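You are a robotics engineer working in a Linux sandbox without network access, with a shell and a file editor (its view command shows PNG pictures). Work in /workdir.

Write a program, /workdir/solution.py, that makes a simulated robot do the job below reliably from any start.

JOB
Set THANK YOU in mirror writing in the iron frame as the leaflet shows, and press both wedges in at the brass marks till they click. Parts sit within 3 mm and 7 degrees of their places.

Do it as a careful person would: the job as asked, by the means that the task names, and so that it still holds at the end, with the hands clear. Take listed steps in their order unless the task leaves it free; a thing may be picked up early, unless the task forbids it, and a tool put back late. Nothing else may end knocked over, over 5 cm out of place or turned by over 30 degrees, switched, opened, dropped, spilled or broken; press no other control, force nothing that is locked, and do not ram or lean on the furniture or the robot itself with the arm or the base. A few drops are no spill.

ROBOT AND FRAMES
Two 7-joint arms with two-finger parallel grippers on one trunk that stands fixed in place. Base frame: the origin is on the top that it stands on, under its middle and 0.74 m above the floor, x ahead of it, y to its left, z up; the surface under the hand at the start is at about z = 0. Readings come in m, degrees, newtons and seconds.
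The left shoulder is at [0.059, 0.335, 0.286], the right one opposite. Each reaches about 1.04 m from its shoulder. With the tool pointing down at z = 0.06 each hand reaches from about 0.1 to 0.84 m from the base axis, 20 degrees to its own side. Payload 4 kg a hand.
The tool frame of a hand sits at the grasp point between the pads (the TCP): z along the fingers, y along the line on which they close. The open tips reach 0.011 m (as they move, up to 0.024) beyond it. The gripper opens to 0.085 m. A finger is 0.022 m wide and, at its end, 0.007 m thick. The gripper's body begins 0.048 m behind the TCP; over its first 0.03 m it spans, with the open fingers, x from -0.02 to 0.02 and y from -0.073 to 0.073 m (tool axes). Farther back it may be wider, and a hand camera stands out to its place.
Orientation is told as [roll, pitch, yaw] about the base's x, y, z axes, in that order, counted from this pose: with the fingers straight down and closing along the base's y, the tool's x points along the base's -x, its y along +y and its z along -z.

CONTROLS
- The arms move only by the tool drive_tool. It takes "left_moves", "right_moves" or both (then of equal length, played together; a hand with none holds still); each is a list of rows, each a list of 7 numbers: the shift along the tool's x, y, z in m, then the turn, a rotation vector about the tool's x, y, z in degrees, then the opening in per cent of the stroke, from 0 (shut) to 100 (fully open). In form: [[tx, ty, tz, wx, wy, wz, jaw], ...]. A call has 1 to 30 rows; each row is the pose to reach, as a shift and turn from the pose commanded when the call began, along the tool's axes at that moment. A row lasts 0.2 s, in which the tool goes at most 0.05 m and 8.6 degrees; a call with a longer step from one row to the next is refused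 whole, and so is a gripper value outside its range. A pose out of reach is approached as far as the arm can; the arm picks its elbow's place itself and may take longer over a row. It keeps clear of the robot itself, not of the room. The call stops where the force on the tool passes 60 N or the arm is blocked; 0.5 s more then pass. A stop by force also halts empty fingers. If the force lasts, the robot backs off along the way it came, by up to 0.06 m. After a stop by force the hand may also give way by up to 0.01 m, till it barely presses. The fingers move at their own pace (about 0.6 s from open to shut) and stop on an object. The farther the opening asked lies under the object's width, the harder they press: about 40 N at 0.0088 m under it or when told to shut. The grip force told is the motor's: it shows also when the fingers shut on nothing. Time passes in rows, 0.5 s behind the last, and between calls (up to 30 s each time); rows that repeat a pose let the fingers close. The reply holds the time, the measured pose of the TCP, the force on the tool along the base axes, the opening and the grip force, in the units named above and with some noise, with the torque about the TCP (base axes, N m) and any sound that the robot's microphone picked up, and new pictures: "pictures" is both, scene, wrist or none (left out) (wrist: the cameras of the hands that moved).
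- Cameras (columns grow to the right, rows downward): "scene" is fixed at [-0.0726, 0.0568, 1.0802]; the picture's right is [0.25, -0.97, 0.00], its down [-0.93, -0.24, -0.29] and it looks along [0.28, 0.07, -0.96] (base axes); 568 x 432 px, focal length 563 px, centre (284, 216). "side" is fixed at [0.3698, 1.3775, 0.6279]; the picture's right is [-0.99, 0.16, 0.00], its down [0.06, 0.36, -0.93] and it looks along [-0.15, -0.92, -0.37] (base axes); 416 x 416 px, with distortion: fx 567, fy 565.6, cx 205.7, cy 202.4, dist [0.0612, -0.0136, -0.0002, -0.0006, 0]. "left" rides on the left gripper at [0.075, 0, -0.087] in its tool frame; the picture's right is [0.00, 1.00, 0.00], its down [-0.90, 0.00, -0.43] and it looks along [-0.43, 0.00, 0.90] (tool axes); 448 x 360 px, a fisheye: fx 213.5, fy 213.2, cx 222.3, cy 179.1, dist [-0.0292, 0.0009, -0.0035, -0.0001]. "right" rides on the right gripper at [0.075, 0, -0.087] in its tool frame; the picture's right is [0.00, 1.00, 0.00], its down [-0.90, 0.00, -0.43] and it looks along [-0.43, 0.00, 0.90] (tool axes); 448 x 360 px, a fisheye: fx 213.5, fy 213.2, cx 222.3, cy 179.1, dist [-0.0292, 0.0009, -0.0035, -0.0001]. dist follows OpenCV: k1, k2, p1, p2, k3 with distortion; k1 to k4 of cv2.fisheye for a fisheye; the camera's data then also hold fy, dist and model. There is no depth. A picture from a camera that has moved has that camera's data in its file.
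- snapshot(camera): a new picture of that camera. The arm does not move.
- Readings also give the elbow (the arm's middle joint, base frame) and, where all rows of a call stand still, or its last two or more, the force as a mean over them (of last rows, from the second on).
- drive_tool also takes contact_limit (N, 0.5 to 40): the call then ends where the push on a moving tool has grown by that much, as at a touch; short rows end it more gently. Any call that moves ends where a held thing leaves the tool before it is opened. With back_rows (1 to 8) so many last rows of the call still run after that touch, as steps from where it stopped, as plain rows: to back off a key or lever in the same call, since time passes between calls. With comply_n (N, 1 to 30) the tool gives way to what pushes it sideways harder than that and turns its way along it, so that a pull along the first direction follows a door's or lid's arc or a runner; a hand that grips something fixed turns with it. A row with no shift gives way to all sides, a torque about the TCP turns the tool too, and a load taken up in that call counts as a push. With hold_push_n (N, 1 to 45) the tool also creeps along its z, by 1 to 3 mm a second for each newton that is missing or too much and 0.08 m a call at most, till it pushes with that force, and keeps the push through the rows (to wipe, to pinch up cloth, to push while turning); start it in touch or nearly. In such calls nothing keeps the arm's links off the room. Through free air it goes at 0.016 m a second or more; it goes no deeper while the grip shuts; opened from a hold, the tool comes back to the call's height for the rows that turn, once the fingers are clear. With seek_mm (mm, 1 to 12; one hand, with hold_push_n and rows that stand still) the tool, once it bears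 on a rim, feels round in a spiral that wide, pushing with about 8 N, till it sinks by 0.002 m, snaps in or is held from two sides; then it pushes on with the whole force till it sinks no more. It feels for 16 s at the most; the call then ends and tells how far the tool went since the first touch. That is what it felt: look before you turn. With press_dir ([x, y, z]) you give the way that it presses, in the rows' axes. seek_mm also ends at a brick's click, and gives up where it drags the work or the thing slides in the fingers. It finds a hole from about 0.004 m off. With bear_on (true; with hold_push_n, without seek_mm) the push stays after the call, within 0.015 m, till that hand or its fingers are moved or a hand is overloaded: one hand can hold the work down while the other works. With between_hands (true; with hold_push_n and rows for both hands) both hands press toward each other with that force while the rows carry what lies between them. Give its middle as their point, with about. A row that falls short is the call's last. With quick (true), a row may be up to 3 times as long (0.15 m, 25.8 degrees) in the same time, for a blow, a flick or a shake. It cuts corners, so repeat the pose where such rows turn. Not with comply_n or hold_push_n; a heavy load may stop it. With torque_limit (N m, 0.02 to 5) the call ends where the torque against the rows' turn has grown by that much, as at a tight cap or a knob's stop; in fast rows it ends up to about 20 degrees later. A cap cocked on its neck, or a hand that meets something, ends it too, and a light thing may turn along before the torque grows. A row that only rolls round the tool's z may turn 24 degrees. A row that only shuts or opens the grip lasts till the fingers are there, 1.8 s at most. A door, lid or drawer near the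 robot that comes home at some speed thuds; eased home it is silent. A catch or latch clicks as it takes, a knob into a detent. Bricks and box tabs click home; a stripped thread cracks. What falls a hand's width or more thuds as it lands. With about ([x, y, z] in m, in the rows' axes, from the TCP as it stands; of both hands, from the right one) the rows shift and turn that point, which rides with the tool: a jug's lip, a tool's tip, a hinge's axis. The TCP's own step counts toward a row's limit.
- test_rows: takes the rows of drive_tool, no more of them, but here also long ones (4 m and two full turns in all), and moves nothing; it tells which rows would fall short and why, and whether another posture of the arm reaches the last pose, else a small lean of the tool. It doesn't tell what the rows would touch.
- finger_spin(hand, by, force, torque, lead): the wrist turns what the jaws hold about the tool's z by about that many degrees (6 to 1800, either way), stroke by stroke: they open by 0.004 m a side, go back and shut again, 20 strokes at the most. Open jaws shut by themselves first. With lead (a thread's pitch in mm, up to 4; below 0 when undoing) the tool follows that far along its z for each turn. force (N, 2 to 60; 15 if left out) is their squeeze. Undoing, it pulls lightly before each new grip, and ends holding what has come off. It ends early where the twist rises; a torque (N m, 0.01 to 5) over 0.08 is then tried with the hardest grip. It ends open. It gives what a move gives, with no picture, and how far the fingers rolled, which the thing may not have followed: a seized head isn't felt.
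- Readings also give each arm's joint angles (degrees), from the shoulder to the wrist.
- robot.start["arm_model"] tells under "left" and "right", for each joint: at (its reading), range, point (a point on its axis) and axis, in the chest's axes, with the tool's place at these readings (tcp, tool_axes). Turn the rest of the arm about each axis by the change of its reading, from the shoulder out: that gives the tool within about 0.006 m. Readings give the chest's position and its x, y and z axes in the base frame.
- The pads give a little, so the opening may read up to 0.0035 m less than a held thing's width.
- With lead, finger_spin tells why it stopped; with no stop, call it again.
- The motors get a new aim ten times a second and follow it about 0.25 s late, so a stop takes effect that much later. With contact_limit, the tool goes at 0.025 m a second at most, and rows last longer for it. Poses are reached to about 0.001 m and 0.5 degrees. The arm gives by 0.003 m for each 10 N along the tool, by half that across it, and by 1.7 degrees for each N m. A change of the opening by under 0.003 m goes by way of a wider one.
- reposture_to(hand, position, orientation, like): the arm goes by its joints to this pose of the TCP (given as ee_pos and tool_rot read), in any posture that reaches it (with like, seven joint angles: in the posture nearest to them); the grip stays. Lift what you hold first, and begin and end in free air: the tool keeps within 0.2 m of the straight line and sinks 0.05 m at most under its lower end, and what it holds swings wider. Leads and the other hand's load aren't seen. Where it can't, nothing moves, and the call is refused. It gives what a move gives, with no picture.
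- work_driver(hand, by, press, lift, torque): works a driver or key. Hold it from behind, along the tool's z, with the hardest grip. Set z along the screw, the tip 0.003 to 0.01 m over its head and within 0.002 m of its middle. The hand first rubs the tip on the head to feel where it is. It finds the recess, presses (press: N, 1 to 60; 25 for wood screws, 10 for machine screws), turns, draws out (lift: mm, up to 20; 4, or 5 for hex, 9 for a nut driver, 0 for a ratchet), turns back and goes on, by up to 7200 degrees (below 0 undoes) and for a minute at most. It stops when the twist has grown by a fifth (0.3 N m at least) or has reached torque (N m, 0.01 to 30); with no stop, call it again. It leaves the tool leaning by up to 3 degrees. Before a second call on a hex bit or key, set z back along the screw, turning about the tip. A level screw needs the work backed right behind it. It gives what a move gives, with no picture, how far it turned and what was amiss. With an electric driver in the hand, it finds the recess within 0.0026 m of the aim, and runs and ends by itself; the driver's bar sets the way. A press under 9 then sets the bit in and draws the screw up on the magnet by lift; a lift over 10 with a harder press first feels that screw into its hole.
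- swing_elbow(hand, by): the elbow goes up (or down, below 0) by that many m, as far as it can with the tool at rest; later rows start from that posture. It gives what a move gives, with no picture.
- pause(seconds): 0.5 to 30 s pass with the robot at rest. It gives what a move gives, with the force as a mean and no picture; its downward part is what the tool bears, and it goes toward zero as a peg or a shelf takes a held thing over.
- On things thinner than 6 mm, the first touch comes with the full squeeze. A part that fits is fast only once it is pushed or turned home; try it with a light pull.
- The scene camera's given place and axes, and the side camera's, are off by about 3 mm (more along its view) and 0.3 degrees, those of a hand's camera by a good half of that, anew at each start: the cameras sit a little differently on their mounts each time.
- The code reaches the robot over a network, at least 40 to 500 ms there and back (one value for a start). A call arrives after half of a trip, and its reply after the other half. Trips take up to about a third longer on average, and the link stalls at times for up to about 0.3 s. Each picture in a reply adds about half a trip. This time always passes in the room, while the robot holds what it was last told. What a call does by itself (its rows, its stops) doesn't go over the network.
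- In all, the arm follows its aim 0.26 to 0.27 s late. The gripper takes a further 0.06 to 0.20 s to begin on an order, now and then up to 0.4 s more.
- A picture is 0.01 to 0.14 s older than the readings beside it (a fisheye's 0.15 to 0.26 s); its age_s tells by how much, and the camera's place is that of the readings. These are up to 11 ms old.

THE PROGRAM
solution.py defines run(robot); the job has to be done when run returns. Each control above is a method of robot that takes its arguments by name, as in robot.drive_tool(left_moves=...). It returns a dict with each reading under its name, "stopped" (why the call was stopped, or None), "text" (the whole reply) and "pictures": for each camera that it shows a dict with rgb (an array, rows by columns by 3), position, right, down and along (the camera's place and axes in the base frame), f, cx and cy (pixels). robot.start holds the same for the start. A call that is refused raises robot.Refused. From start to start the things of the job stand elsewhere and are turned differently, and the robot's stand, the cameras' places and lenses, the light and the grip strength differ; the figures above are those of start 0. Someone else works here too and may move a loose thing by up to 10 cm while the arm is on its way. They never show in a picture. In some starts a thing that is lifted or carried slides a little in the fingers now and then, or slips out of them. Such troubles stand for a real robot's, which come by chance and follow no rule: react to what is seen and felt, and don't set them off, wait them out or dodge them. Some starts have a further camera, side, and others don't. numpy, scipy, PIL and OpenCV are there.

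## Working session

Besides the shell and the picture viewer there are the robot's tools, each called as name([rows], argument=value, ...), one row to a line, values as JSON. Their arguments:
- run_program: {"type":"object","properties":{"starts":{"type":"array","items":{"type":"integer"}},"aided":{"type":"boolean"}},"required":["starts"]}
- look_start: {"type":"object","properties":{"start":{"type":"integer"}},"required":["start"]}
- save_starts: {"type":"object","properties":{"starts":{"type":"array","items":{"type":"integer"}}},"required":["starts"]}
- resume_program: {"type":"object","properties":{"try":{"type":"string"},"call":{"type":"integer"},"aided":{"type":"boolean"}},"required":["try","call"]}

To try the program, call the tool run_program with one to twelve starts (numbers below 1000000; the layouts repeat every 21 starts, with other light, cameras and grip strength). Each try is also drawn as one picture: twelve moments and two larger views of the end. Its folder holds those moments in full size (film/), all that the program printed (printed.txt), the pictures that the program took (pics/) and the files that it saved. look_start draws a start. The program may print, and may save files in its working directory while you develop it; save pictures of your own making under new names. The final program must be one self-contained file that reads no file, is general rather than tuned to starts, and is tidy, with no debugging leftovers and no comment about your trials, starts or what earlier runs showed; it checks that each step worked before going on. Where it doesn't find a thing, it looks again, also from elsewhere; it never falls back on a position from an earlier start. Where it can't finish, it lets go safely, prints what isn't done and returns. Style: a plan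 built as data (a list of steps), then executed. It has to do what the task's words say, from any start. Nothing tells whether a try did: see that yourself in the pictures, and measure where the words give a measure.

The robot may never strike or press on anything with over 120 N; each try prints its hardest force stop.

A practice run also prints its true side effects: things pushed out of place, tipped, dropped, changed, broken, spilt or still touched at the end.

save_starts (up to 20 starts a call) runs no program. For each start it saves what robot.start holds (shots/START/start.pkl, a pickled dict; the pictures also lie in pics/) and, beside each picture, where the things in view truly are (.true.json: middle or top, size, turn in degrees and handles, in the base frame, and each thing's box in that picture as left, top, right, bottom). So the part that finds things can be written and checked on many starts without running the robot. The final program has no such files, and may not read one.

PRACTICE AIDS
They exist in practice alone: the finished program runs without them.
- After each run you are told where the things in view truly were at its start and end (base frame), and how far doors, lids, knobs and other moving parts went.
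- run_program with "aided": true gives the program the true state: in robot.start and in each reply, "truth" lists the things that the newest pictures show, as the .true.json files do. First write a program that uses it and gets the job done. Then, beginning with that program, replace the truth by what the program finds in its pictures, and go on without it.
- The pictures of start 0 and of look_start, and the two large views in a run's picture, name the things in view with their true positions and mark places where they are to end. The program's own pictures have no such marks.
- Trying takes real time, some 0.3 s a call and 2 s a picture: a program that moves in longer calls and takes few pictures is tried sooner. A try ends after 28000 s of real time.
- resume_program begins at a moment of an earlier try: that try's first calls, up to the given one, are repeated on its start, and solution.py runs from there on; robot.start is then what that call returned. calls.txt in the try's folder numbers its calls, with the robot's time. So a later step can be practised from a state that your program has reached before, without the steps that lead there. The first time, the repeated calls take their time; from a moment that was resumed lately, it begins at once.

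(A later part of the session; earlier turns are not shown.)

```bash
cd /workdir && cat src/d_room.py src/e_arms.py
```

```text
# ---------------------------------------------------------------- the room

# The iron frame's own axes: x to the right as seen from the brass marks, y away from them, z up from the table.
BOARD_TOP, FLOOR, RIM, TYPE_TOP = 9 * MM, 14 * MM, 25 * MM, 37 * MM
OUTER = np.array([67.4, 54.2]) * MM
INNER = OUTER - 12 * MM
MARKS = (-27.7 * MM, 27.7 * MM)
BOARD = ((-290, 290), (-105, 145))
FAR = 0.03  # gaps wider than this are not told apart


def slab(frame, *extent):
    """A box, as pose and half sizes, from its extent in mm along a frame's axes."""
    low, high = np.transpose(extent) * MM
    return frame @ pose((low + high) / 2), np.abs(high - low) / 2


def column(place, radius, height):
    """Boxes that together make an eight-sided column; sizes in mm."""
    return [slab(pose((*place, 0), turn(Z, angle)), (-radius, radius), (-0.42 * radius, 0.42 * radius), (0, height))
            for angle in (0, 45, 90, 135)]


def box_corners(frame, half):
    return carry(frame, np.array(list(itertools.product((-1, 1), repeat=3))) * half)


def clearance(poses, moving, fixed):
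    """For each pose, the least gap between the boxes that move with it and the fixed boxes."""
    poses = np.reshape(poses, (-1, 1, 4, 4))
    frames = (poses @ np.array([frame for frame, _ in moving])).reshape(-1, 4, 4)
    halves = np.tile([half for _, half in moving], (len(poses), 1))
    fixed_frames, fixed_halves = map(np.array, zip(*fixed))
    offsets = np.einsum("nmi,mij->nmj", frames[:, None, :3, 3] - fixed_frames[:, :3, 3], fixed_frames[:, :3, :3])
    rough = np.linalg.norm(np.maximum(np.abs(offsets) - fixed_halves, 0), axis=-1)
    a, b = np.nonzero(rough < np.linalg.norm(halves, axis=-1)[:, None] + FAR)
    own = frames[a, :3, :3].transpose(0, 2, 1) @ fixed_frames[b, :3, :3]
    crossed = np.cross(own[:, :, None], np.eye(3)).reshape(-1, 9, 3)
    axes = unit(np.concatenate([np.broadcast_to(np.eye(3), own.shape), own, crossed], axis=1))
    parted = (np.abs(axes @ offsets[a, b, :, None]) - np.abs(axes) @ fixed_halves[b, :, None]
              - np.abs(axes @ own.transpose(0, 2, 1)) @ halves[a, :, None])[..., 0]
    parted[(axes ** 2).sum(-1) < 0.5] = -1
    least = np.full(len(poses), FAR)
    np.minimum.at(least, a // len(moving), parted.max(1, initial=-1))
    return least


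def plane(frame, xs, ys, z=0.0):
    """A grid of points in a frame, row by row."""
    x, y = np.meshgrid(xs, ys)
    return carry(frame, np.dstack([x, y, np.full(x.shape, z)]))


class Room:
    """The iron frame and what stands round it. The table's axes are the frame's as it was first found."""

    def __init__(self, frame):
        self.table = self.frame = frame
        self.leaflet, self.leaflet_doubt = frame @ pose((0, 0.165, 0)), 100

    def at(self, x, y, z):
        return carry(self.table, np.array([x, y, z]))

    def local(self, points):
        return carry(inverse(self.table), points)

    def in_frame(self, point):
        return carry(inverse(self.frame), point)

    @property
    def sheet(self):
        """The leaflet's printed side: x along its foot, y up its slope."""
        return self.leaflet @ pose(rotation=turn(X, 60))

    def holders(self):
        """The two pairs of wooden rails between which a wedge can stand."""
        return [slab(self.table, (way * 16, way * 44), (y, y + 4.5), (9, 18.5)) for way in (-1, 1) for y in (106, 119.5)]

    def marks(self):
        return [slab(self.frame, (x / MM - 12, x / MM + 12), (-52, -43), (24, 25)) for x in MARKS]

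    def iron(self):
        (x, y), (u, v), top = OUTER / MM, INNER / MM, RIM / MM
        return [slab(self.frame, *extent) for extent in (
            ((-x, -u), (-y, y), (0, top)), ((u, x), (-y, y), (0, top)),
            ((-x, x), (-y, -v), (0, top)), ((-x, x), (v, y), (0, top)), ((-x, x), (-y, y), (0, FLOOR / MM)))]

    def ground(self):
        return [slab(self.table, (-900, 900), (-900, 900), (-200, 0)), slab(self.table, *BOARD, (-100, BOARD_TOP / MM))]

    def upright(self):
        """Leaflet, walls and the robot's own post and feet."""
        wide, base = 213 + self.leaflet_doubt, np.eye(4)
        return [slab(self.sheet, (-wide, wide), (0, 310), (-50, 1)), slab(self.leaflet, (-wide, wide), (60, 200), (0, 100)),
                slab(self.table, (-900, 900), (400, 600), (0, 900)), slab(self.table, (580, 800), (-900, 900), (0, 900)),
                slab(base, (0, 90), (-35, 35), (65, 110)), slab(base, (-150, 30), (-35, 35), (0, 900)),
                *column((0, 0), 55, 110), *(side for shoulder in SHOULDERS.values() for side in column(shoulder[:2], 48, 350))]

    def fittings(self):
        return self.iron() + self.holders() + self.upright()

    def scenery(self, point):
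        """The fixtures that can hide a thing at this point or be taken for a part of it."""
        near = np.clip(self.local(point)[:2, None] / MM + (-45, 45), *np.transpose(BOARD)[..., None])
        grey = self.iron()[:4] + ([slab(self.table, *near, (0, BOARD_TOP / MM))] if np.ptp(near, axis=1).all() else [])
        return [(box(2 * half, "any", coloured), frame)
                for coloured, boxes in ((False, grey), (True, self.holders() + self.marks())) for frame, half in boxes]

    def hide_leaflet(self, view):
        for left, low in itertools.product(range(-210, 210, 60), range(20, 300, 70)):
            view.blank(view.valid, box_corners(*slab(self.sheet, (left, left + 61), (low, low + 71), (0, 0))))

    def level(self, point):
        """Height of what a thing at this point would stand on."""
        if (np.abs(self.in_frame(point)[:2]) < INNER).all():
            return FLOOR
        x, y, _ = self.local(point) / MM
        return BOARD_TOP if BOARD[0][0] < x < BOARD[0][1] and BOARD[1][0] < y < BOARD[1][1] else 0.0

    def perches(self, point):
        """Heights at which a thing at this point may also lie, on the rim or on the type."""
        return [RIM + 1.5 * MM, TYPE_TOP] if (np.abs(self.in_frame(point)[:2]) < OUTER + 5 * MM).all() else []

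    def locate_leaflet(self, views):
        """Finds the easel by the eight drawings on the leaflet; tells whether they were seen."""
        cell = 4
        drawing = np.array([(-181, 229), (-105, 216), (-119, 159), (-195, 173)])
        drawings = [(drawing + (100.3 * column, -132 * row), 0.45) for row in (0, 1) for column in range(4 - 2 * row)]
        drawings += [(drawing, 1.0), (drawing + (200.6, -120), 0.85), (rectangle(91, 73, 151.5, 68.5), 0.85)]
        pattern = np.zeros((240, 416), np.float32)
        for outline, darkness in drawings:
            cv2.fillConvexPoly(pattern, (outline + (208, -10)).round().astype(np.int32), -darkness)
        pattern = cv2.resize(pattern, None, fx=1 / cell, fy=1 / cell, interpolation=cv2.INTER_AREA)
        pattern -= smooth(pattern, 6)
        xs, ys = (np.arange(-368, 368, cell) + cell / 2) * MM, (np.arange(10, 250, cell) + cell / 2) * MM

        def match(away, yaw):
            foot = self.table @ pose((0, away * MM, 0), turn(Z, yaw))
            grid, total, count = plane(foot @ pose(rotation=turn(X, 60)), xs, ys), 0.0, 0.3
            for view in views:
                light, seen = view.sample(view.channels[..., 2], grid)
                light, seen = np.log(light + 8), seen.astype(np.float32)
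                total, count = total + (light - smooth(light * seen, 6) / (smooth(seen, 6) + 1e-6)) * seen, count + seen
            scores = cv2.matchTemplate(total / count, pattern, cv2.TM_CCOEFF_NORMED)[0]
            return scores.max(), away, yaw, foot @ pose(((scores.argmax() * cell - 160) * MM, 0, 0))

        best = max((match(away, yaw) for away in range(140, 230, 8) for yaw in range(-9, 10, 3)), key=lambda m: m[0])
        for step in (4, 2, 1):
            best = max((match(best[1] + i * step, best[2] + j * step / 3) for i in (-1, 0, 1) for j in (-1, 0, 1)),
                       key=lambda m: m[0])
        if best[0] > 0.45:
            self.leaflet, self.leaflet_doubt = best[3], 0
        return best[0] > 0.45


def frame_guesses(view):
    """Where a picture shows a dark oblong with two brass marks on one rim, the likeliest first."""
    cell = 3 * MM
    xs, ys = np.arange(0.0, 0.8, cell), np.arange(-0.6, 0.6, cell)
    channels, seen = view.sample(cv2.blur(view.channels, (2, 2), anchor=(0, 0)), plane(np.eye(4), xs, ys, RIM))
    light = np.log(channels[..., 2] + 8)
    brass = np.clip(np.minimum(channels[..., 0], 8 * channels[..., 1]) / (channels[..., 2] + 15), 0, 0.6) * seen
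    plain = np.exp(-(channels[..., 0] / (0.3 * channels[..., 2] + 4)) ** 2) * seen
    steps = np.arange(-36, 37) * cell
    best, best_yaw = np.zeros(light.shape), np.zeros(light.shape)
    for yaw in range(0, 360, 4):
        x, y, _ = np.moveaxis(plane(pose(rotation=turn(Z, -yaw)), steps, steps), -1, 0)
        beyond = np.maximum(np.abs(x) - OUTER[0], np.abs(y) - OUTER[1])
        mark = (np.abs(np.abs(x) - MARKS[1]) < 12 * MM) & (np.abs(y + 47 * MM) < 4 * MM)

        def mean(image, where):
            return cv2.filter2D(image, -1, (where / where.sum()).astype(np.float32))

        edge = mean(light, (beyond > 2 * MM) & (beyond < 12 * MM)) - mean(light, (beyond < 0) & (beyond > -10 * MM) & ~mark)
        marked = np.minimum(mean(brass, mark & (x < 0)), mean(brass, mark & (x > 0))) - 2 * mean(brass, beyond < 0)
        score = np.clip(edge, 0, 0.4) * np.maximum(marked, 0) * mean(plain, beyond < -14 * MM) ** 4
        best, best_yaw = np.maximum(best, score), np.where(score > best, yaw, best_yaw)
    peaks = np.argwhere((best == ndimage.maximum_filter(best, 25)) & (best > 0.006))
    return [(best[i, j], pose((xs[j], ys[i], 0), turn(Z, best_yaw[i, j])))
            for i, j in sorted(peaks, key=lambda peak: -best[tuple(peak)])]


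def rim_rays(view, frame, reach):
    """Rays, in the camera's axes, to the rim's outer edges where they stand against the board."""
    eye, rays = carry(inverse(frame), view.eye), []
    step = 0.25 * MM
    across = np.arange(-reach, reach, step)
    for axis, way in itertools.product((0, 1), (1, -1)):
        if way * eye[axis] > OUTER[axis] - 2 * MM:
            continue
        along = np.arange(4 * MM - OUTER[1 - axis], OUTER[1 - axis] - 3 * MM, MM)
        grid = np.full((len(along), len(across), 3), RIM)
        grid[..., axis], grid[..., 1 - axis] = way * (OUTER[axis] + across), along[:, None]
        channels, seen = view.sample(view.channels, carry(frame, grid))
        rise = ndimage.gaussian_filter(np.log(channels[..., 2] + 8), (1.2, 2.5), order=(0, 1))
        plain = (np.abs(channels[..., 0]) < 0.25 * channels[..., 2] + 3).all(1) & seen.all(1)
        for row in range(1, len(along), 3):
            k = rise[row, 1:-1].argmax() + 1
            before, peak, after = rise[row, k - 1:k + 2]
            if plain[row] and peak > 0.008 and before < peak > after:
                point = grid[row, k].copy()
                point[axis] += way * step * (before - after) / (2 * (before - 2 * peak + after))
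                rays.append([*carry(inverse(view.frame) @ frame, point), axis, way])
    return np.reshape(rays, (-1, 5))


def fit_rim(views, frame, play=1.0):
    """The frame's pose and the camera's seat on its mount (within its play), from the rim's edges;
    also the share of edge that fits."""
    def unpack(values):
        return frame @ nudge([*values[:2], 0, 0, 0, values[2]]), nudge(values[3:])

    def misses(values, found):
        placed, mount = unpack(values)
        result = []
        for view, rays in zip(views, found):
            camera = inverse(placed) @ view.frame @ mount
            ways = rays[:, :3] @ camera[:3, :3].T
            points = camera[:3, 3] + ways * (RIM - camera[2, 3]) / ways[:, 2:]
            axes = rays[:, 3].astype(int)
            result.append((points[np.arange(len(rays)), axes] * rays[:, 4] - OUTER[axes]) / MM)
        return np.concatenate(result)

    def costs(values, found, scale):
        miss = misses(values, found)
        softened = np.sign(miss) * scale * np.sqrt(np.log1p((miss / scale) ** 2))
        return np.concatenate([softened, 0.1 * values[:3], values[3:] * (0.4, 0.4, 0.25, 5, 5, 5) / play])

    values = np.zeros(9)
    for reach in (6, 4, 2.5):
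        placed, mount = unpack(values)
        found = [rim_rays(view.reseated(mount), placed, reach * MM) for view in views]
        values = least_squares(costs, values, ftol=1e-4, args=(found, reach / 8)).x
    return *unpack(values), np.sum(np.abs(misses(values, found)) < 0.6) / (150 * len(views))


# ---------------------------------------------------------------- the arms

SHOULDERS = {"left": np.array([0.06, 0.33, 0.2857]), "right": np.array([0.06, -0.33, 0.2857])}
SIDES = {"left": 1, "right": -1}
UPPER_ARM, FOREARM, WRIST = 0.4208, 0.3143, 0.3093
STROKE, EMPTY = 85 * MM, 4 * MM  # the widest opening, and one in which there can be no part


class Trouble(Exception):
    """A move did not go as it should."""


def tip(opening):
    """How far the fingertips reach beyond the TCP."""
    return np.sqrt(0.0575 ** 2 - (opening / 2 - 0.0057) ** 2) - 0.033


def finger_boxes(opening):
    inside, end, boxes = opening / 2 / MM, tip(opening) / MM, []
    for side in (np.eye(4), pose(rotation=turn(Z, 180))):
        back = side @ pose(np.array([0, inside + 10.5, end - 6]) * MM, turn(X, 25))
        link = side @ pose(np.array([0, inside + 25.5, end - 51]) * MM, turn(X, 39.5 - 1.08 * inside))
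        boxes += [slab(side, (-11, 11), (inside, inside + 6), (end - 40, end)),
                  slab(back, (-11.5, 11.5), (-9, 0), (-46, 0)), slab(link, (-20, 20), (-25, 9), (-57, 8))]
    return boxes


def hand_boxes(opening):
    """Fingers, body, camera and wrist in the tool's axes, the bulky ones with a margin."""
    return finger_boxes(opening) + [slab(np.eye(4), *extent) for extent in (
        ((-24, 24), (-46, 46), (-95, -47)), ((-61, 45), (-44, 44), (-135, -73)), ((40, 106), (-30, 30), (-135, -73)),
        ((-46, 86), (-50, 50), (-190, -135)), ((-52, 52), (-60, 60), (-360, -190)))]


def joints_for(hand, poses):
    """Swing, lift, elbow and the three wrist angles that give these poses with the elbow at its highest."""
    poses = np.reshape(poses, (-1, 4, 4))
    x, y, z = (poses[:, :3, 3] - WRIST * poses[:, :3, 2] - SHOULDERS[hand]).T
    elbow = np.arccos(np.clip((x * x + y * y + z * z - UPPER_ARM ** 2 - FOREARM ** 2) / (2 * UPPER_ARM * FOREARM), -1, 1))
    swing = np.arctan2(y, x)
    lift = np.arctan2(np.hypot(x, y), z) - np.arctan2(FOREARM * np.sin(elbow), UPPER_ARM + FOREARM * np.cos(elbow))
    rest = Rotation.from_euler("ZY", np.column_stack([swing, lift + elbow])).inv().as_matrix() @ poses[:, :3, :3]
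    return np.degrees(np.column_stack([swing, lift, elbow, np.arctan2(rest[:, 1, 2], rest[:, 0, 2]),
                                       np.arccos(np.clip(rest[:, 2, 2], -1, 1)), np.arctan2(-rest[:, 2, 1], rest[:, 2, 0])]))


def poses_for(hand, joints):
    upper = Rotation.from_euler("ZY", joints[:, :2], degrees=True)
    lower = upper * Rotation.from_euler("Y", joints[:, 2:3], degrees=True)
    tool = lower * Rotation.from_euler("ZYZ", joints[:, 3:] + (0, 0, 180), degrees=True)
    places = SHOULDERS[hand] + UPPER_ARM * upper.apply(Z) + FOREARM * lower.apply(Z) + WRIST * tool.apply(Z)
    return np.array([pose(*both) for both in zip(places, tool.as_matrix())])


def reachable(hand, poses):
    joints = joints_for(hand, poses) * (SIDES[hand], 1, 1, 1, 1, 1)
    return ((joints > (-84, -60, 15, -110, 12, -162)) & (joints < (140, 100, 141, 110, 112, 162))).all(1)


def strain(hand, poses):
    """By how many degrees the joints are out of their easy range in each pose."""
    easy = (15 * SIDES[hand], 30, 95, 0, 60, 0)
    return np.maximum(np.abs(joints_for(hand, poses) - easy) - (80, 35, 35, 60, 38, 140), 0).sum(1)


def paced(path, step=0.04, angle=7.5):
    """Poses picked from a fine path, one for each row, easing in and out."""
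    lengths = np.cumsum([0] + [np.max(np.array(apart(a, b)) / (step, angle)) for a, b in zip(path, path[1:])])
    count = int(np.ceil(lengths[-1] + 1)) + (lengths[-1] > 0.7)
    speeds = np.minimum(1, 0.5 * np.minimum(np.arange(count) + 1, np.arange(count, 0, -1)))
    spots = np.interp(np.cumsum(speeds) / speeds.sum() * lengths[-1], lengths, np.arange(len(path)))
    starts = np.minimum(spots.astype(int), len(path) - 2)
    return [blend(path[k], path[k + 1], spot - k) for k, spot in zip(starts, spots)]


class Arm:
    """One arm with its gripper and camera. Both arms share one dict of the newest readings."""

    def __init__(self, robot, readings, hand):
        self.robot, self.readings, self.hand = robot, readings, hand
        self.asked = min(self.width, STROKE)
        self.lens = carry(inverse(self.pose), readings["pictures"][hand]["position"])
        self.mount = np.eye(4)
        self.load, self.grip = None, None
        self.twist = 15.0  # of the upper arm, as little as it could last be made

    def note(self, reply):
        """Takes in a reply's readings; what was heard adds up until a part is taken."""
        self.readings.update(reply, sounds=f"{self.readings.get('sounds', '')} {reply.get('heard', '')}".strip())

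    def reading(self, name):
        return np.array(self.readings[f"{self.hand}_{name}"], float)

    @property
    def pose(self):
        rotation = Rotation.from_euler("xyz", self.reading("tool_rot"), degrees=True).as_matrix()
        return pose(self.reading("ee_pos"), rotation @ FINGERS_DOWN)

    @property
    def width(self):
        return float(self.reading("width"))

    def boxes(self):
        """The hand and what it holds, in the tool's axes."""
        return hand_boxes(self.width) + [(self.grip, self.load.shape.half)] if self.load else hand_boxes(self.asked)

    def outline(self):
        """The whole arm as boxes in the room."""
        tool = self.pose
        boxes = [(tool @ frame, half) for frame, half in self.boxes()]
        joints = [SHOULDERS[self.hand], self.reading("elbow"), carry(tool, -WRIST * Z)]
        for a, b in zip(joints, joints[1:]):
            along = unit(b - a)
            side = unit(np.cross(Z + 0.01 * X, along))
            boxes.append((pose((a + b) / 2, np.column_stack([side, np.cross(along, side), along])),
                          np.array([0.07, 0.055, np.linalg.norm(b - a) / 2 + 0.05])))
        return boxes

    def play(self, poses, **options):
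        """Drives through poses, one to a row; returns why the arm stopped early, if it did."""
        start = self.pose
        for first in range(0, len(poses), 30):
            batch = poses[first:first + 30]
            steps = [inverse(start) @ goal for goal in batch]
            rows = [np.concatenate([step[:3, 3], turn_vector(step[:3, :3]), [100 * self.asked / STROKE]]).tolist()
                    for step in steps]
            self.note(self.robot.drive_tool(**{f"{self.hand}_moves": rows}, **options))
            if self.load and self.width < EMPTY:
                raise Trouble(f"the {kind_of(self.load.name)} has slipped out of the fingers")
            if self.readings["stopped"]:
                break
            start = batch[-1]
        return self.readings["stopped"]

    def follow(self, poses):
        stopped = self.play(poses)
        distance, angle = apart(self.pose, poses[-1])
        if stopped or distance > 0.012 or angle > 4:
            raise Trouble(f"the {self.hand} hand did not get to its goal ({stopped or 'it fell short'})")

    def move(self, goal, step=0.03):
        self.follow(paced([self.pose, goal], step))

    def feel(self, goal, force, step=2 * MM):
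        """Moves straight toward a pose until the hand meets this force; tells whether it did."""
        start = self.pose
        count = int(np.clip(np.ceil(np.max(np.array(apart(start, goal)) / (step, 3))), 1, 30))
        return bool(self.play([blend(start, goal, k / count) for k in range(1, count + 1)], contact_limit=force))

    def set_fingers(self, opening):
        self.asked = float(np.clip(opening, 0, STROKE))
        self.play([self.pose])

    def crossings(self, start, goal):
        """Two ways between poses: with the joints turning evenly, and the same with the TCP on a straight line."""
        first, last = joints_for(self.hand, [start, goal])
        if abs(first[5]) > 150:
            spin = self.reading("joint angles")[6] * SIDES[self.hand]
            first[5] = spin + wrap(first[5] - spin)
        even = poses_for(self.hand, np.linspace(first, last, int(np.abs(last - first).max() / 2) + 4))
        straight = even.copy()
        straight[:, :3, 3] = np.linspace(start[:3, 3], goal[:3, 3], len(even))
        smooth_enough = np.abs(np.diff(joints_for(self.hand, straight), axis=0)).max() < 6
        return [straight, even] if smooth_enough and reachable(self.hand, straight[1:]).all() else [even]

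    def route(self, start, goal, obstacles):
        """The legs of a way between poses (up, across and down) that keeps clear of the obstacles, or None."""
        boxes, choices = self.boxes(), []
        ends = np.minimum(clearance([start, goal], boxes, obstacles) - 2 * MM, 5 * MM)
        for height in min(start[2, 3], goal[2, 3]) + np.array([0, 0.03, 0.06, 0.1, 0.15, 0.22, 0.3]):
            up, over = (shifted(end, Z * max(height - end[2, 3], 0)) for end in (start, goal))
            rising, sinking = ([blend(a, b, k / 8) for k in range(9)] for a, b in ((start, up), (over, goal)))
            if not reachable(self.hand, over)[0] or any(
                    clearance(leg, boxes, obstacles).min() < least for leg, least in zip((rising, sinking), ends)):
                break
            for across in self.crossings(up, over):
                room = clearance(across, boxes, obstacles).min()
                legs = [rising] * int(height > start[2, 3]) + [across] + [sinking] * int(height > goal[2, 3])
                if room > 15 * MM:
                    return legs
                if room > max(ends.min(), -MM):
                    choices.append((room - height / 50, legs))
        return max(choices, key=lambda choice: choice[0], default=(0, None))[1]

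    def detour(self, goal, obstacles):
        """The legs of a way to a pose by way of a halt in free air, or None."""
        halts = np.array([pose(SHOULDERS[self.hand] * (1, 1, 0) + turn(Z, swing) @ (radius, 0, height), hand_turn(swing + spin))
                          for swing, radius, height, spin in itertools.product(
                              range(-75, 76, 25), (0.26, 0.38, 0.5), (0.13, 0.25, 0.38), (70, 125, 180, 235, 290))])
        halts = halts[reachable(self.hand, halts) & (clearance(halts, self.boxes(), obstacles) > 20 * MM)]
        ends = joints_for(self.hand, [self.pose, goal])
        lengths = np.linalg.norm(joints_for(self.hand, halts)[:, None] - ends, axis=-1).sum(1)
        for halt in halts[np.argsort(lengths)][:40]:
            first = self.route(self.pose, halt, obstacles)
            second = first and self.route(halt, goal, obstacles)
            if second:
                return first + second
        return None

    def travel(self, goal, obstacles):
        if abs(self.reading("joint angles")[2]) > self.twist + 10:
            self.note(self.robot.swing_elbow(hand=self.hand, by=0.3))
            self.twist = np.clip(abs(self.reading("joint angles")[2]), 15, 35)
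        legs = self.route(self.pose, goal, obstacles) or self.detour(goal, obstacles)
        if legs is None:
            raise Trouble(f"there is no clear way for the {self.hand} hand")
        self.follow([row for leg in legs for row in paced(leg)])

    def rest(self, seconds=0.5):
        self.note(self.robot.pause(seconds=seconds))

    def look(self):
        self.rest()
        picture = self.robot.snapshot(camera=self.hand)["pictures"][self.hand]
        tool = self.pose
        hidden = [box_corners(tool @ frame, half) for frame, half in finger_boxes(self.width)]
        hidden.append(box_corners(*slab(tool, (-20, 20), (-75, 75), (-100, -58))))
        return View({**picture, "position": carry(tool, self.lens)}, self.mount, hidden)
```

```bash
cd /workdir && cat src/f_parts.py src/g_grips.py
```

```text
# ---------------------------------------------------------------- finding the parts

CUBE = box(np.array([22, 24, 22]) * MM, "any")
CUBE_TURNS = Rotation.create_group("O").as_matrix().round()
HALF_TURN = np.diag([-1.0, -1.0, 1.0])
PALE = 0.65  # a strength of colour between those of the wedges' wooden holders and of brass
COARSE, SHARP = [(1.6, 4), (0.7, 2)], [(0.8, 3), (0, 4)]
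# The ways in which a thing can rest, each as a turn from upright, with how unlikely it is.
RESTS = {
    "bar": [(np.eye(3), 1.0), (turn(X, 90), 1.0), (turn(Y, 90), 1.1)],
    "wedge": [(np.eye(3), 1.0), (turn(X, 90), 1.0), (turn(Y, 90), 1.0), (turn(X, 180), 1.3)],
}


def kind_of(name):
    return name if name in RESTS else "block"


def symmetries(name):
    """The turns that leave a thing looking the same."""
    if name == "bar":
        return [np.eye(3), HALF_TURN, np.diag([1.0, -1.0, -1.0]), np.diag([-1.0, 1.0, -1.0])]
    return [np.eye(3), HALF_TURN] if name in ("H", "N", "O", "wedge") else [np.eye(3)]


def turn_off(name, frame, goal):
    """By how many degrees a thing is turned from a pose."""
    return min(apart(frame @ pose(rotation=same), goal)[1] for same in symmetries(name))


@dataclass(eq=False)
class Part:
    name: str
    pose: np.ndarray
    misfit: float = 0.0  # the share of its colour in the pictures that its shape leaves unexplained
    flat: bool = True  # it rests on one face
    lead: float = 0.0  # how much worse the next best reading of the pictures is
    views: list = field(default_factory=list)
    studied: bool = False  # it has been looked at closely from several sides

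    @property
    def shape(self):
        return SHAPES[self.name]

    @property
    def place(self):
        return self.pose[:3, 3]

    @property
    def box(self):
        return self.pose, self.shape.half

    def gap_to(self, boxes):
        return clearance(self.pose, [(np.eye(4), self.shape.half)], boxes)[0]

    @property
    def tilt(self):
        return min(angle_between(self.pose[:3, :3] @ same[:, 2], Z) for same in symmetries(self.name))

    @property
    def upright(self):
        return self.flat and self.tilt < 3

    @property
    def plain(self):
        """Whether it clearly stands upright."""
        return self.upright and self.misfit < 0.28 and self.lead > {"block": 0.25, "bar": 0.15, "wedge": 1}[kind_of(self.name)]


def fit_of(part):
    return part.misfit


def differ(a, b):
    """Whether two readings of a thing would have it handled differently."""
    if kind_of(a.name) == "block" and a.tilt > 45:
        return angle_between(a.pose[:3, 2], b.pose[:3, 2]) > 30
    return a.name != b.name or turn_off(a.name, a.pose, b.pose) > 30


def resting(shape, frame, level):
    """The nearest pose in which a shape lies flat at this height."""
    axis = np.abs(frame[2, :3]).argmax()
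    up = frame[:3, axis] * np.sign(frame[2, axis])
    rotation = turn(unit(np.cross(up, Z)), angle_between(up, Z)) @ frame[:3, :3]
    return pose((*frame[:2, 3], level + shape.half[axis]), rotation)


def misfit(patches, shape, frame):
    left, whole = sum(patch.mismatch(shape, frame) for patch in patches)
    return left / (whole + 1e-6)


def slide(patches, shape, frame, stages):
    """Fits a shape that stays flat on what it rests on."""
    scale = np.degrees(MM / np.linalg.norm(shape.half * np.sqrt(1 - np.minimum(frame[2, :3] ** 2, 1))))
    return descend(patches, shape, lambda values: pose(frame[:3, 3] + values * (MM, MM, 0),
                                                       turn(Z, values[2] * scale) @ frame[:3, :3]), 3, stages)


def tumble(patches, shape, frame, stages):
    """Fits a shape that may lie in any way."""
    scale = np.append([1, 1, 1], np.degrees(MM / np.sqrt(shape.radius ** 2 - shape.half ** 2)))
    return descend(patches, shape, lambda values: frame @ nudge(values * scale), 6, stages)


class Finder:
    """Reads parts out of pictures, by drawing their shapes and comparing."""

    def __init__(self, room, perch=0.0):
        self.room, self.perch = room, perch

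    def seat(self, shape, frame):
        return resting(shape, frame, max(self.room.level(frame[:3, 3]), self.perch))

    def doubt(self, part, known):
        """By how much a reading counts less if nothing there holds the part as it is read."""
        boxes = self.room.ground() + self.room.fittings() + [other.box for other in known]
        gaps = np.sort([part.gap_to([other]) for other in boxes])
        return 1.15 + min(0.15 * (max(abs(gaps[0]) / MM - 1.5, 0) + max(gaps[1] / MM - 2, 0)), 1)

    def patches(self, views, shape, frame, known, count=3, margin=9 * MM):
        """Patches of the views that show this spot best, from ways as different as can be."""
        others = self.room.scenery(frame[:3, 3]) + [(part.shape, part.pose) for part in known]
        offsets = np.array([view.eye - frame[:3, 3] for view in views])
        shares = np.array([view.sample(view.valid, carry(frame, shape.corners)[None])[1].mean() for view in views])
        worth = (shares > 0.3) * shares ** 2 * np.maximum(unit(offsets)[:, 2], 0.2) / (offsets ** 2).sum(1)
        patches, least = [], 0.06 * worth.max()
        while len(patches) < count and worth.max() > least:
            k = worth.argmax()
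            patch, worth[k] = Patch(views[k], shape, frame, margin, others), 0
            if patch.share > 0.4:
                patches.append(patch)
                worth *= np.clip(np.linalg.norm(unit(offsets) - unit(offsets[k]), axis=1) / 0.6, 0.3, 1) ** 2
        return patches

    def lying(self, patches, name, frame, stages=SHARP):
        """The reading of a part as flat on its support."""
        shape = SHAPES[name]
        frame = slide(patches, shape, self.seat(shape, frame), stages)
        return Part(name, frame, misfit(patches, shape, frame))

    def leaning(self, patches, name, frame, known):
        """The reading of a part in any pose."""
        shape = SHAPES[name]
        frame = tumble(patches, shape, frame, COARSE[:1] + SHARP)
        distance, angle = apart(frame, self.seat(shape, frame))
        if angle < 5 and distance < 4 * MM:
            return self.lying(patches, name, frame)
        part = Part(name, frame, misfit(patches, shape, frame), flat=False)
        return replace(part, misfit=part.misfit * self.doubt(part, known))

    def leanings(self, shape, frame):
        """Poses in which a thing near the board's edge may lean on it."""
        x, y, _ = self.room.local(frame[:3, 3]) / MM
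        (left, right), (near, far) = BOARD
        result = []
        for beyond, outward in ((left - x, -X), (x - right, X), (near - y, -Y), (y - far, Y)):
            outward = self.room.table[:3, :3] @ outward
            reach = np.abs(outward @ frame[:3, :3]) @ shape.half
            if abs(beyond) * MM < reach + 10 * MM:
                rotation = turn(np.cross(Z, outward), min(25, np.degrees(0.7 * BOARD_TOP / reach))) @ frame[:3, :3]
                result.append(pose((*frame[:2, 3], np.abs(rotation[2]) @ shape.half), rotation))
        return result

    def faces(self, patches, body, turns, flat):
        """Every sign on a block's body in each of these turns, the best match first."""
        trials = []
        for name, rotation in itertools.product(SIGNS, turns):
            if len(symmetries(name)) == 1 or tuple(rotation[:, 0]) > (0, 0, 0):
                frame = body @ pose(rotation=rotation) @ pose(RELIEF / 2 * Z)
                frame = self.seat(SHAPES[name], frame) if flat else frame
                trials.append(Part(name, frame, misfit(patches, SHAPES[name], frame), flat))
        return sorted(trials, key=fit_of)

    def block_readings(self, patches, start, known, thorough):
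        plain = [patch.plain() for patch in patches]

        def best(frames):
            return min(frames, key=lambda frame: misfit(plain, CUBE, frame))

        start = slide(plain, CUBE, start, COARSE[:1])
        flat = slide(plain, CUBE, best([start @ pose(rotation=turn(Z, yaw)) for yaw in range(0, 180, 10)]), COARSE)
        upright = [rotation for rotation in CUBE_TURNS if rotation[2, 2] == 1]
        trials = self.faces(patches[:2], flat, CUBE_TURNS if thorough else upright, True)
        readings = [self.lying(patches, trial.name, trial.pose) for trial in trials[:3]]
        if not thorough:
            return readings + [self.lying(patches, "O", flat @ pose(rotation=turn(X, 180)))]
        starts = [flat] + [lean for yaw in (0, 30, 60) for lean in self.leanings(CUBE, flat @ pose(rotation=turn(Z, yaw)))]
        free = best([tumble(plain, CUBE, frame, COARSE) for frame in starts])
        if apart(free, flat)[1] > 6 or apart(free, flat)[0] > 4 * MM:
            readings += [self.leaning(patches, trial.name, trial.pose, known)
                         for trial in self.faces(patches[:2], free, CUBE_TURNS, False)[:3]]
        first = min(readings, key=fit_of)
        trials = self.faces(patches, first.pose @ pose(-RELIEF / 2 * Z), CUBE_TURNS, first.flat)
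        rival = next(trial for trial in trials if differ(trials[0], trial))
        return readings + [self.lying(patches, trial.name, trial.pose) if first.flat else
                           self.leaning(patches, trial.name, trial.pose, known) for trial in (trials[0], rival)]

    def plain_readings(self, patches, name, start, known, thorough):
        shape, readings = SHAPES[name], []
        for rest, odds in RESTS[name]:
            frames = [self.seat(shape, start @ pose(rotation=turn(Z, yaw) @ rest))
                      for yaw in (range(0, 180, 15) if name == "wedge" else [0])]
            frame = slide(patches, shape, min(frames, key=lambda frame: misfit(patches, shape, frame)), COARSE)
            ends = [frame, pose(frame[:3, 3], HALF_TURN @ frame[:3, :3])]
            for flat in ends[:2 if name == "wedge" and rest[2, 2] ** 2 < 0.5 else 1]:
                found = [self.lying(patches, name, flat)]
                if thorough:
                    found += [self.leaning(patches, name, lean, known) for lean in [flat, *self.leanings(shape, flat)]]
                readings += [replace(part, misfit=part.misfit * odds) for part in found]
        return readings

    def readings(self, kind, place, yaw, views, known, thorough):
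        shape = SHAPES.get(kind, CUBE)
        start = self.seat(shape, pose(place, turn(Z, yaw)))
        patches = self.patches(views, shape, start, known, 3 + thorough, (10 if kind == "block" else 14) * MM)
        if not patches:
            return []
        readings = (self.block_readings(patches, start, known, thorough) if kind == "block" else
                    self.plain_readings(patches, kind, start, known, thorough))
        for part in (part for part in readings if part.flat):
            part.misfit *= self.doubt(part, known) if self.perch else 1
            part.flat = not self.perch and part.gap_to(self.room.ground()) > -1.5 * MM
        return readings

    def read(self, kind, place, yaw, views, known, thorough=False):
        """The best reading of a thing of this kind at this spot, or None."""
        readings = sorted((part for perch in [0.0, *self.room.perches(place)]
                           for part in Finder(self.room, perch).readings(kind, place, yaw, views, known, thorough)), key=fit_of)
        if not readings:
            return None
        part = readings[0]
        rival = next((other.misfit for other in readings if differ(part, other)), 1)
        return replace(part, lead=rival / part.misfit - 1, views=list(views))

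    def refit(self, part, view, known):
        """A known part as a new view shows it, or None if it is not in that view."""
        patches = self.patches([view], part.shape, part.pose, known)
        if not patches:
            return None
        frame = slide(patches, part.shape, part.pose, COARSE[:1] + SHARP)
        return replace(part, pose=frame, misfit=misfit(patches, part.shape, frame), views=[*part.views, view])

    def discover(self, colours, views, known):
        """The parts that a map of colours shows and that are not known yet."""
        found = []
        colours.erase([part.box for part in known] + self.room.marks())
        colours.erase(self.room.holders(), up_to=PALE)
        for suspects in itertools.islice(colours.spots(), 40):
            readings = [self.read(*suspect, views, known + found) for suspect in suspects]
            part = min(filter(None, readings), key=fit_of, default=None)
            if part and part.misfit < 0.7:
                found.append(part)
                colours.erase([part.box])
        return found


class ColourMap:
    """An area of the table from above, merged from several views: warmth, greenness and strength of colour."""

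    def __init__(self, views, room, area, height=17 * MM):
        xs, ys = (np.arange(low - 0.06, high + 0.06, 2 * MM) for low, high in area)
        self.grid, self.layers = plane(room.table, xs, ys, height), []
        self.fresh = np.pad(np.ones((len(ys) - 60, len(xs) - 60), np.uint8), 30)
        for view in views:
            tint = view.channels[..., :2] * CHANNEL_WEIGHTS / (view.channels[..., 2:] + 15)
            image = np.dstack([tint, np.clip(7 * np.linalg.norm(tint, axis=-1) - 1, 0, 1)])
            distance = np.linalg.norm(self.grid - view.eye, axis=-1)
            weight = view.sample(view.valid, self.grid)[1] * (distance < 0.45) * (view.eye[2] / distance ** 2) ** 4
            self.layers.append((view, image, view.project(self.grid).astype(np.float32), weight.astype(np.float32)))

    def erase(self, boxes, up_to=np.inf):
        """Takes out the colours, up to this strength, that lie within these boxes."""
        for view, image, _, _ in self.layers:
            outside = np.ones(image.shape[:2], np.uint8)
            for frame, half in boxes:
                view.blank(outside, box_corners(frame, half + 2 * MM))
            image[(outside == 0) & (np.linalg.norm(image[..., :2], axis=-1) < up_to)] = 0

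    def merged(self):
        total = sum(cv2.remap(image, pixels, None, cv2.INTER_LINEAR) * weight[..., None]
                    for _, image, pixels, weight in self.layers)
        return total / (sum(layer[3] for layer in self.layers)[..., None] + 1e-6)

    def spots(self):
        """For each spot of colour that is left, what it may be: kind, place and heading."""
        while True:
            colours = self.merged()
            strength = smooth(colours[..., 2], 2) * self.fresh
            row, column = np.unravel_index(strength.argmax(), strength.shape)
            if strength[row, column] < 0.35:
                return
            cv2.circle(self.fresh, (int(column), int(row)), 6, 0, -1)
            near = np.linalg.norm(self.grid - self.grid[row, column], axis=-1)
            weight = colours[..., 2] * (near < 15 * MM)
            place = np.tensordot(weight, self.grid, 2) / weight.sum()
            hue = np.degrees(np.arctan2(colours[..., 1], colours[..., 0]))
            brown = (hue > -48) & (hue < -12) & (colours[..., 2] > 0.4) & (near < 0.12)
            brass = (hue > 8) & (hue < 45) & (colours[..., 0] > 0.5)
            suspects = [("block", place, 0.0)]
            if np.sum(weight * brass) > 0.3 * weight.sum():
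                suspects.append(("wedge", place, 0.0))
            if np.sum(weight * brown) > 0.5 * weight.sum():
                labels, _ = ndimage.label(brown)
                points = self.grid[labels == np.bincount(labels.ravel(), (weight * brown).ravel()).argmax()]
                along = np.linalg.eigh(np.cov(points.T, bias=True))[1][:, -1]
                ends = np.percentile((points - points.mean(0)) @ along, (2, 98))
                suspects.append(("bar", points.mean(0) + along * ends.mean(), heading(along)))
            yield suspects


# ---------------------------------------------------------------- choosing grips

PAD = np.array([11, 37]) * MM  # half the width of a finger's pad, and its length
REACHES = np.r_[-5:1:2, 1:13, 14:40:2] * MM  # how far the fingertips may go down along a part
REST_TURNS = [np.eye(3), turn(X, 90), turn(X, -90), turn(Y, 90), turn(Y, -90), turn(X, 180)]


@dataclass
class Hold:
    """A way to take a part and where to put it."""
    arm: Arm
    tool: np.ndarray  # the tool's pose in the part's axes
    width: float
    gap: float  # between each open finger and the part
    goal: np.ndarray = None
    skew: float = 0.0  # where room is short, the hand comes rolled by this angle and the part settles between the pads

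    def coming_to(self, part):
        return skewed(part.pose @ self.tool, self.width, self.skew)


def grip_pose(width, closing, approach, point):
    """The tool's pose when its fingertips end at this point."""
    return pose(point - tip(width) * approach, np.column_stack([np.cross(closing, approach), closing, approach]))


def skewed(tools, width, angle):
    """Tool poses rolled about the line between the fingertips."""
    return tools @ pose(tip(width) * Z, turn(X, angle)) @ pose(-tip(width) * Z)


def all_grips(part):
    """For each axis that the fingers can close along: width, tool poses in the part's axes, and how firm each is."""
    half, down = part.shape.half, -part.pose[2, :3]
    for axis in np.flatnonzero((half < 20 * MM) & (np.abs(down) < 0.66)):
        closing, first, second = np.roll(np.eye(3), -axis, axis=0)
        across = np.linspace(-0.97, 0.97, 31)
        face = (across[:, None, None] * first + across[:, None] * second).reshape(-1, 3) * half
        cell = 4 * np.prod(np.delete(half, axis)) / len(face)
        tools, firmness = [], []
        for approach in (turn(closing, angle) @ first for angle in range(0, 360, 15)):
            if approach @ down < 0.45:
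                continue
            side, depth = np.cross(closing, approach), (np.abs(approach) * (half < 20 * MM)) @ half
            anchors = np.outer(np.arange(-2, 3), 21 * MM * X if part.name == "bar" else 4 * MM * side)
            for reach, anchor in itertools.product(REACHES[REACHES < 2 * depth + 2 * MM], anchors):
                point = anchor + (reach - depth) * approach
                behind = (point - face) @ approach
                held = face[(behind > 0) & (behind < PAD[1]) & (np.abs((face - point) @ side) < PAD[0])]
                if len(held) * cell > 35 * MM ** 2:
                    firm = 1 + 0.5 * min(np.log(len(held) * cell / (220 * MM ** 2)), 0) - 15 * np.linalg.norm(held.mean(0))
                    tools += [grip_pose(2 * half[axis], way * closing, approach, point) for way in (1, -1)]
                    firmness += [firm - 0.25 * (axis == 2)] * 2
        yield 2 * half[axis], np.array(tools), np.array(firmness)


def lifted(tools, height):
    """Tool poses drawn up by a height, in the direction that keeps the fingers astride the part."""
    tools = np.array(tools)
    tools[..., :3, 3] += height * unit(Z - tools[..., :3, 1] * tools[..., 2:3, 1])
    return tools


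def hover_height(part_pose, shape):
    return max(55 * MM, np.abs(part_pose[2, :3]) @ shape.half + 35 * MM)


def leeway(hand, tools, width, gap, height, room, things):
    """How much space the hand has to come down to each tool pose, shut there and rise; below 0 where it cannot."""
    space = np.where(reachable(hand, tools) & reachable(hand, lifted(tools, height)), FAR, -1.0)
    shut, wide, rises = finger_boxes(width), hand_boxes(width + 2 * gap), np.linspace(0, height, 4)
    ground = room.ground()
    for rise, boxes, fixed in ((0, shut + wide, ground), *((rise, wide, things) for rise in rises),
                               *((rise, shut, room.upright()) for rise in rises)):
        left = space > 0
        if left.any():
            least = clearance(lifted(tools[left], rise), boxes, fixed)
            space[left] = np.minimum(space[left], np.where(least < 0.9 * MM, -1, least + 3 * MM) if fixed is ground else least)
    return space


def flips_left(name, rotation):
    """How many quarter turns part a resting pose from upright."""
    if name == "bar":
        return (1, 2, 0)[np.abs(rotation[2]).argmax()]
    return round(1 - rotation[2, 2])


def slant(tools):
    """A cost for tool poses whose fingers do not point down."""
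    return 0.5 * (1 + tools[:, 2, 2]) ** 2


def standing(shape, rest):
    """The pose of a shape that rests so at the origin."""
    return pose(np.abs(rest[2]) @ shape.half * Z, rest)


def workable(shape, rest, tools, width):
    """Which of these tool poses, in a part's axes, can come to it and leave it where it rests so on an empty table."""
    frame, table = standing(shape, rest), slab(np.eye(4), (-900, 900), (-900, 900), (-200, 0))
    tools = frame @ tools
    good = (np.abs(tools[:, 2, 1]) < 0.1) & (tools[:, 2, 2] < -0.45)
    for rise in (0, 25 * MM):
        good[good] = clearance(lifted(tools[good], rise), hand_boxes(width + 12 * MM), [table, (frame, shape.half)]) > 1.5 * MM
    return good


def best_by_turn(tools, scores, good):
    """Among the good tool poses, the index of the best one for each way that the hand is turned."""
    order = np.flatnonzero(good)[np.argsort(-scores[good])]
    return order[np.unique(tools[order, :3, :3].round(2).reshape(-1, 9) + 0.0, axis=0, return_index=True)[1]]


def setting_grips(name, depth):
    """The two tool poses, in its own axes, in which an upright part is held to be set."""
    half = SHAPES[name].half
    offset, lean = {"block": (3.5 * MM, 0), "bar": (40 * MM, 6), "wedge": (0, 0)}[kind_of(name)]
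    return np.array([grip_pose(2 * half[1], way * Y, turn(Y, lean) @ -Z, (offset, 0, half[2] - depth)) for way in (1, -1)])


def next_grips(name, rest):
    """What may come next for a part that rests so: each a width and tool poses that all have to be free."""
    part, choices = Part(name, standing(SHAPES[name], rest)), []
    better = [other for other in REST_TURNS if flips_left(name, other) < flips_left(name, rest)]
    if not better:
        return [(2 * part.shape.half[1], pose(rotation=rest.T) @ setting_grips(name, 10 * MM))]
    for (width, tools, firmness), end in itertools.product(all_grips(part), better):
        good = workable(part.shape, rest, tools, width) & workable(part.shape, end, tools, width)
        scores = firmness - slant(part.pose @ tools) - slant(pose(rotation=end) @ tools)
        choices += [(scores[k], width, tools[[k]]) for k in best_by_turn(tools, scores, good)]
    return [choice[1:] for choice in sorted(choices, key=lambda choice: -choice[0])[:6]]
```

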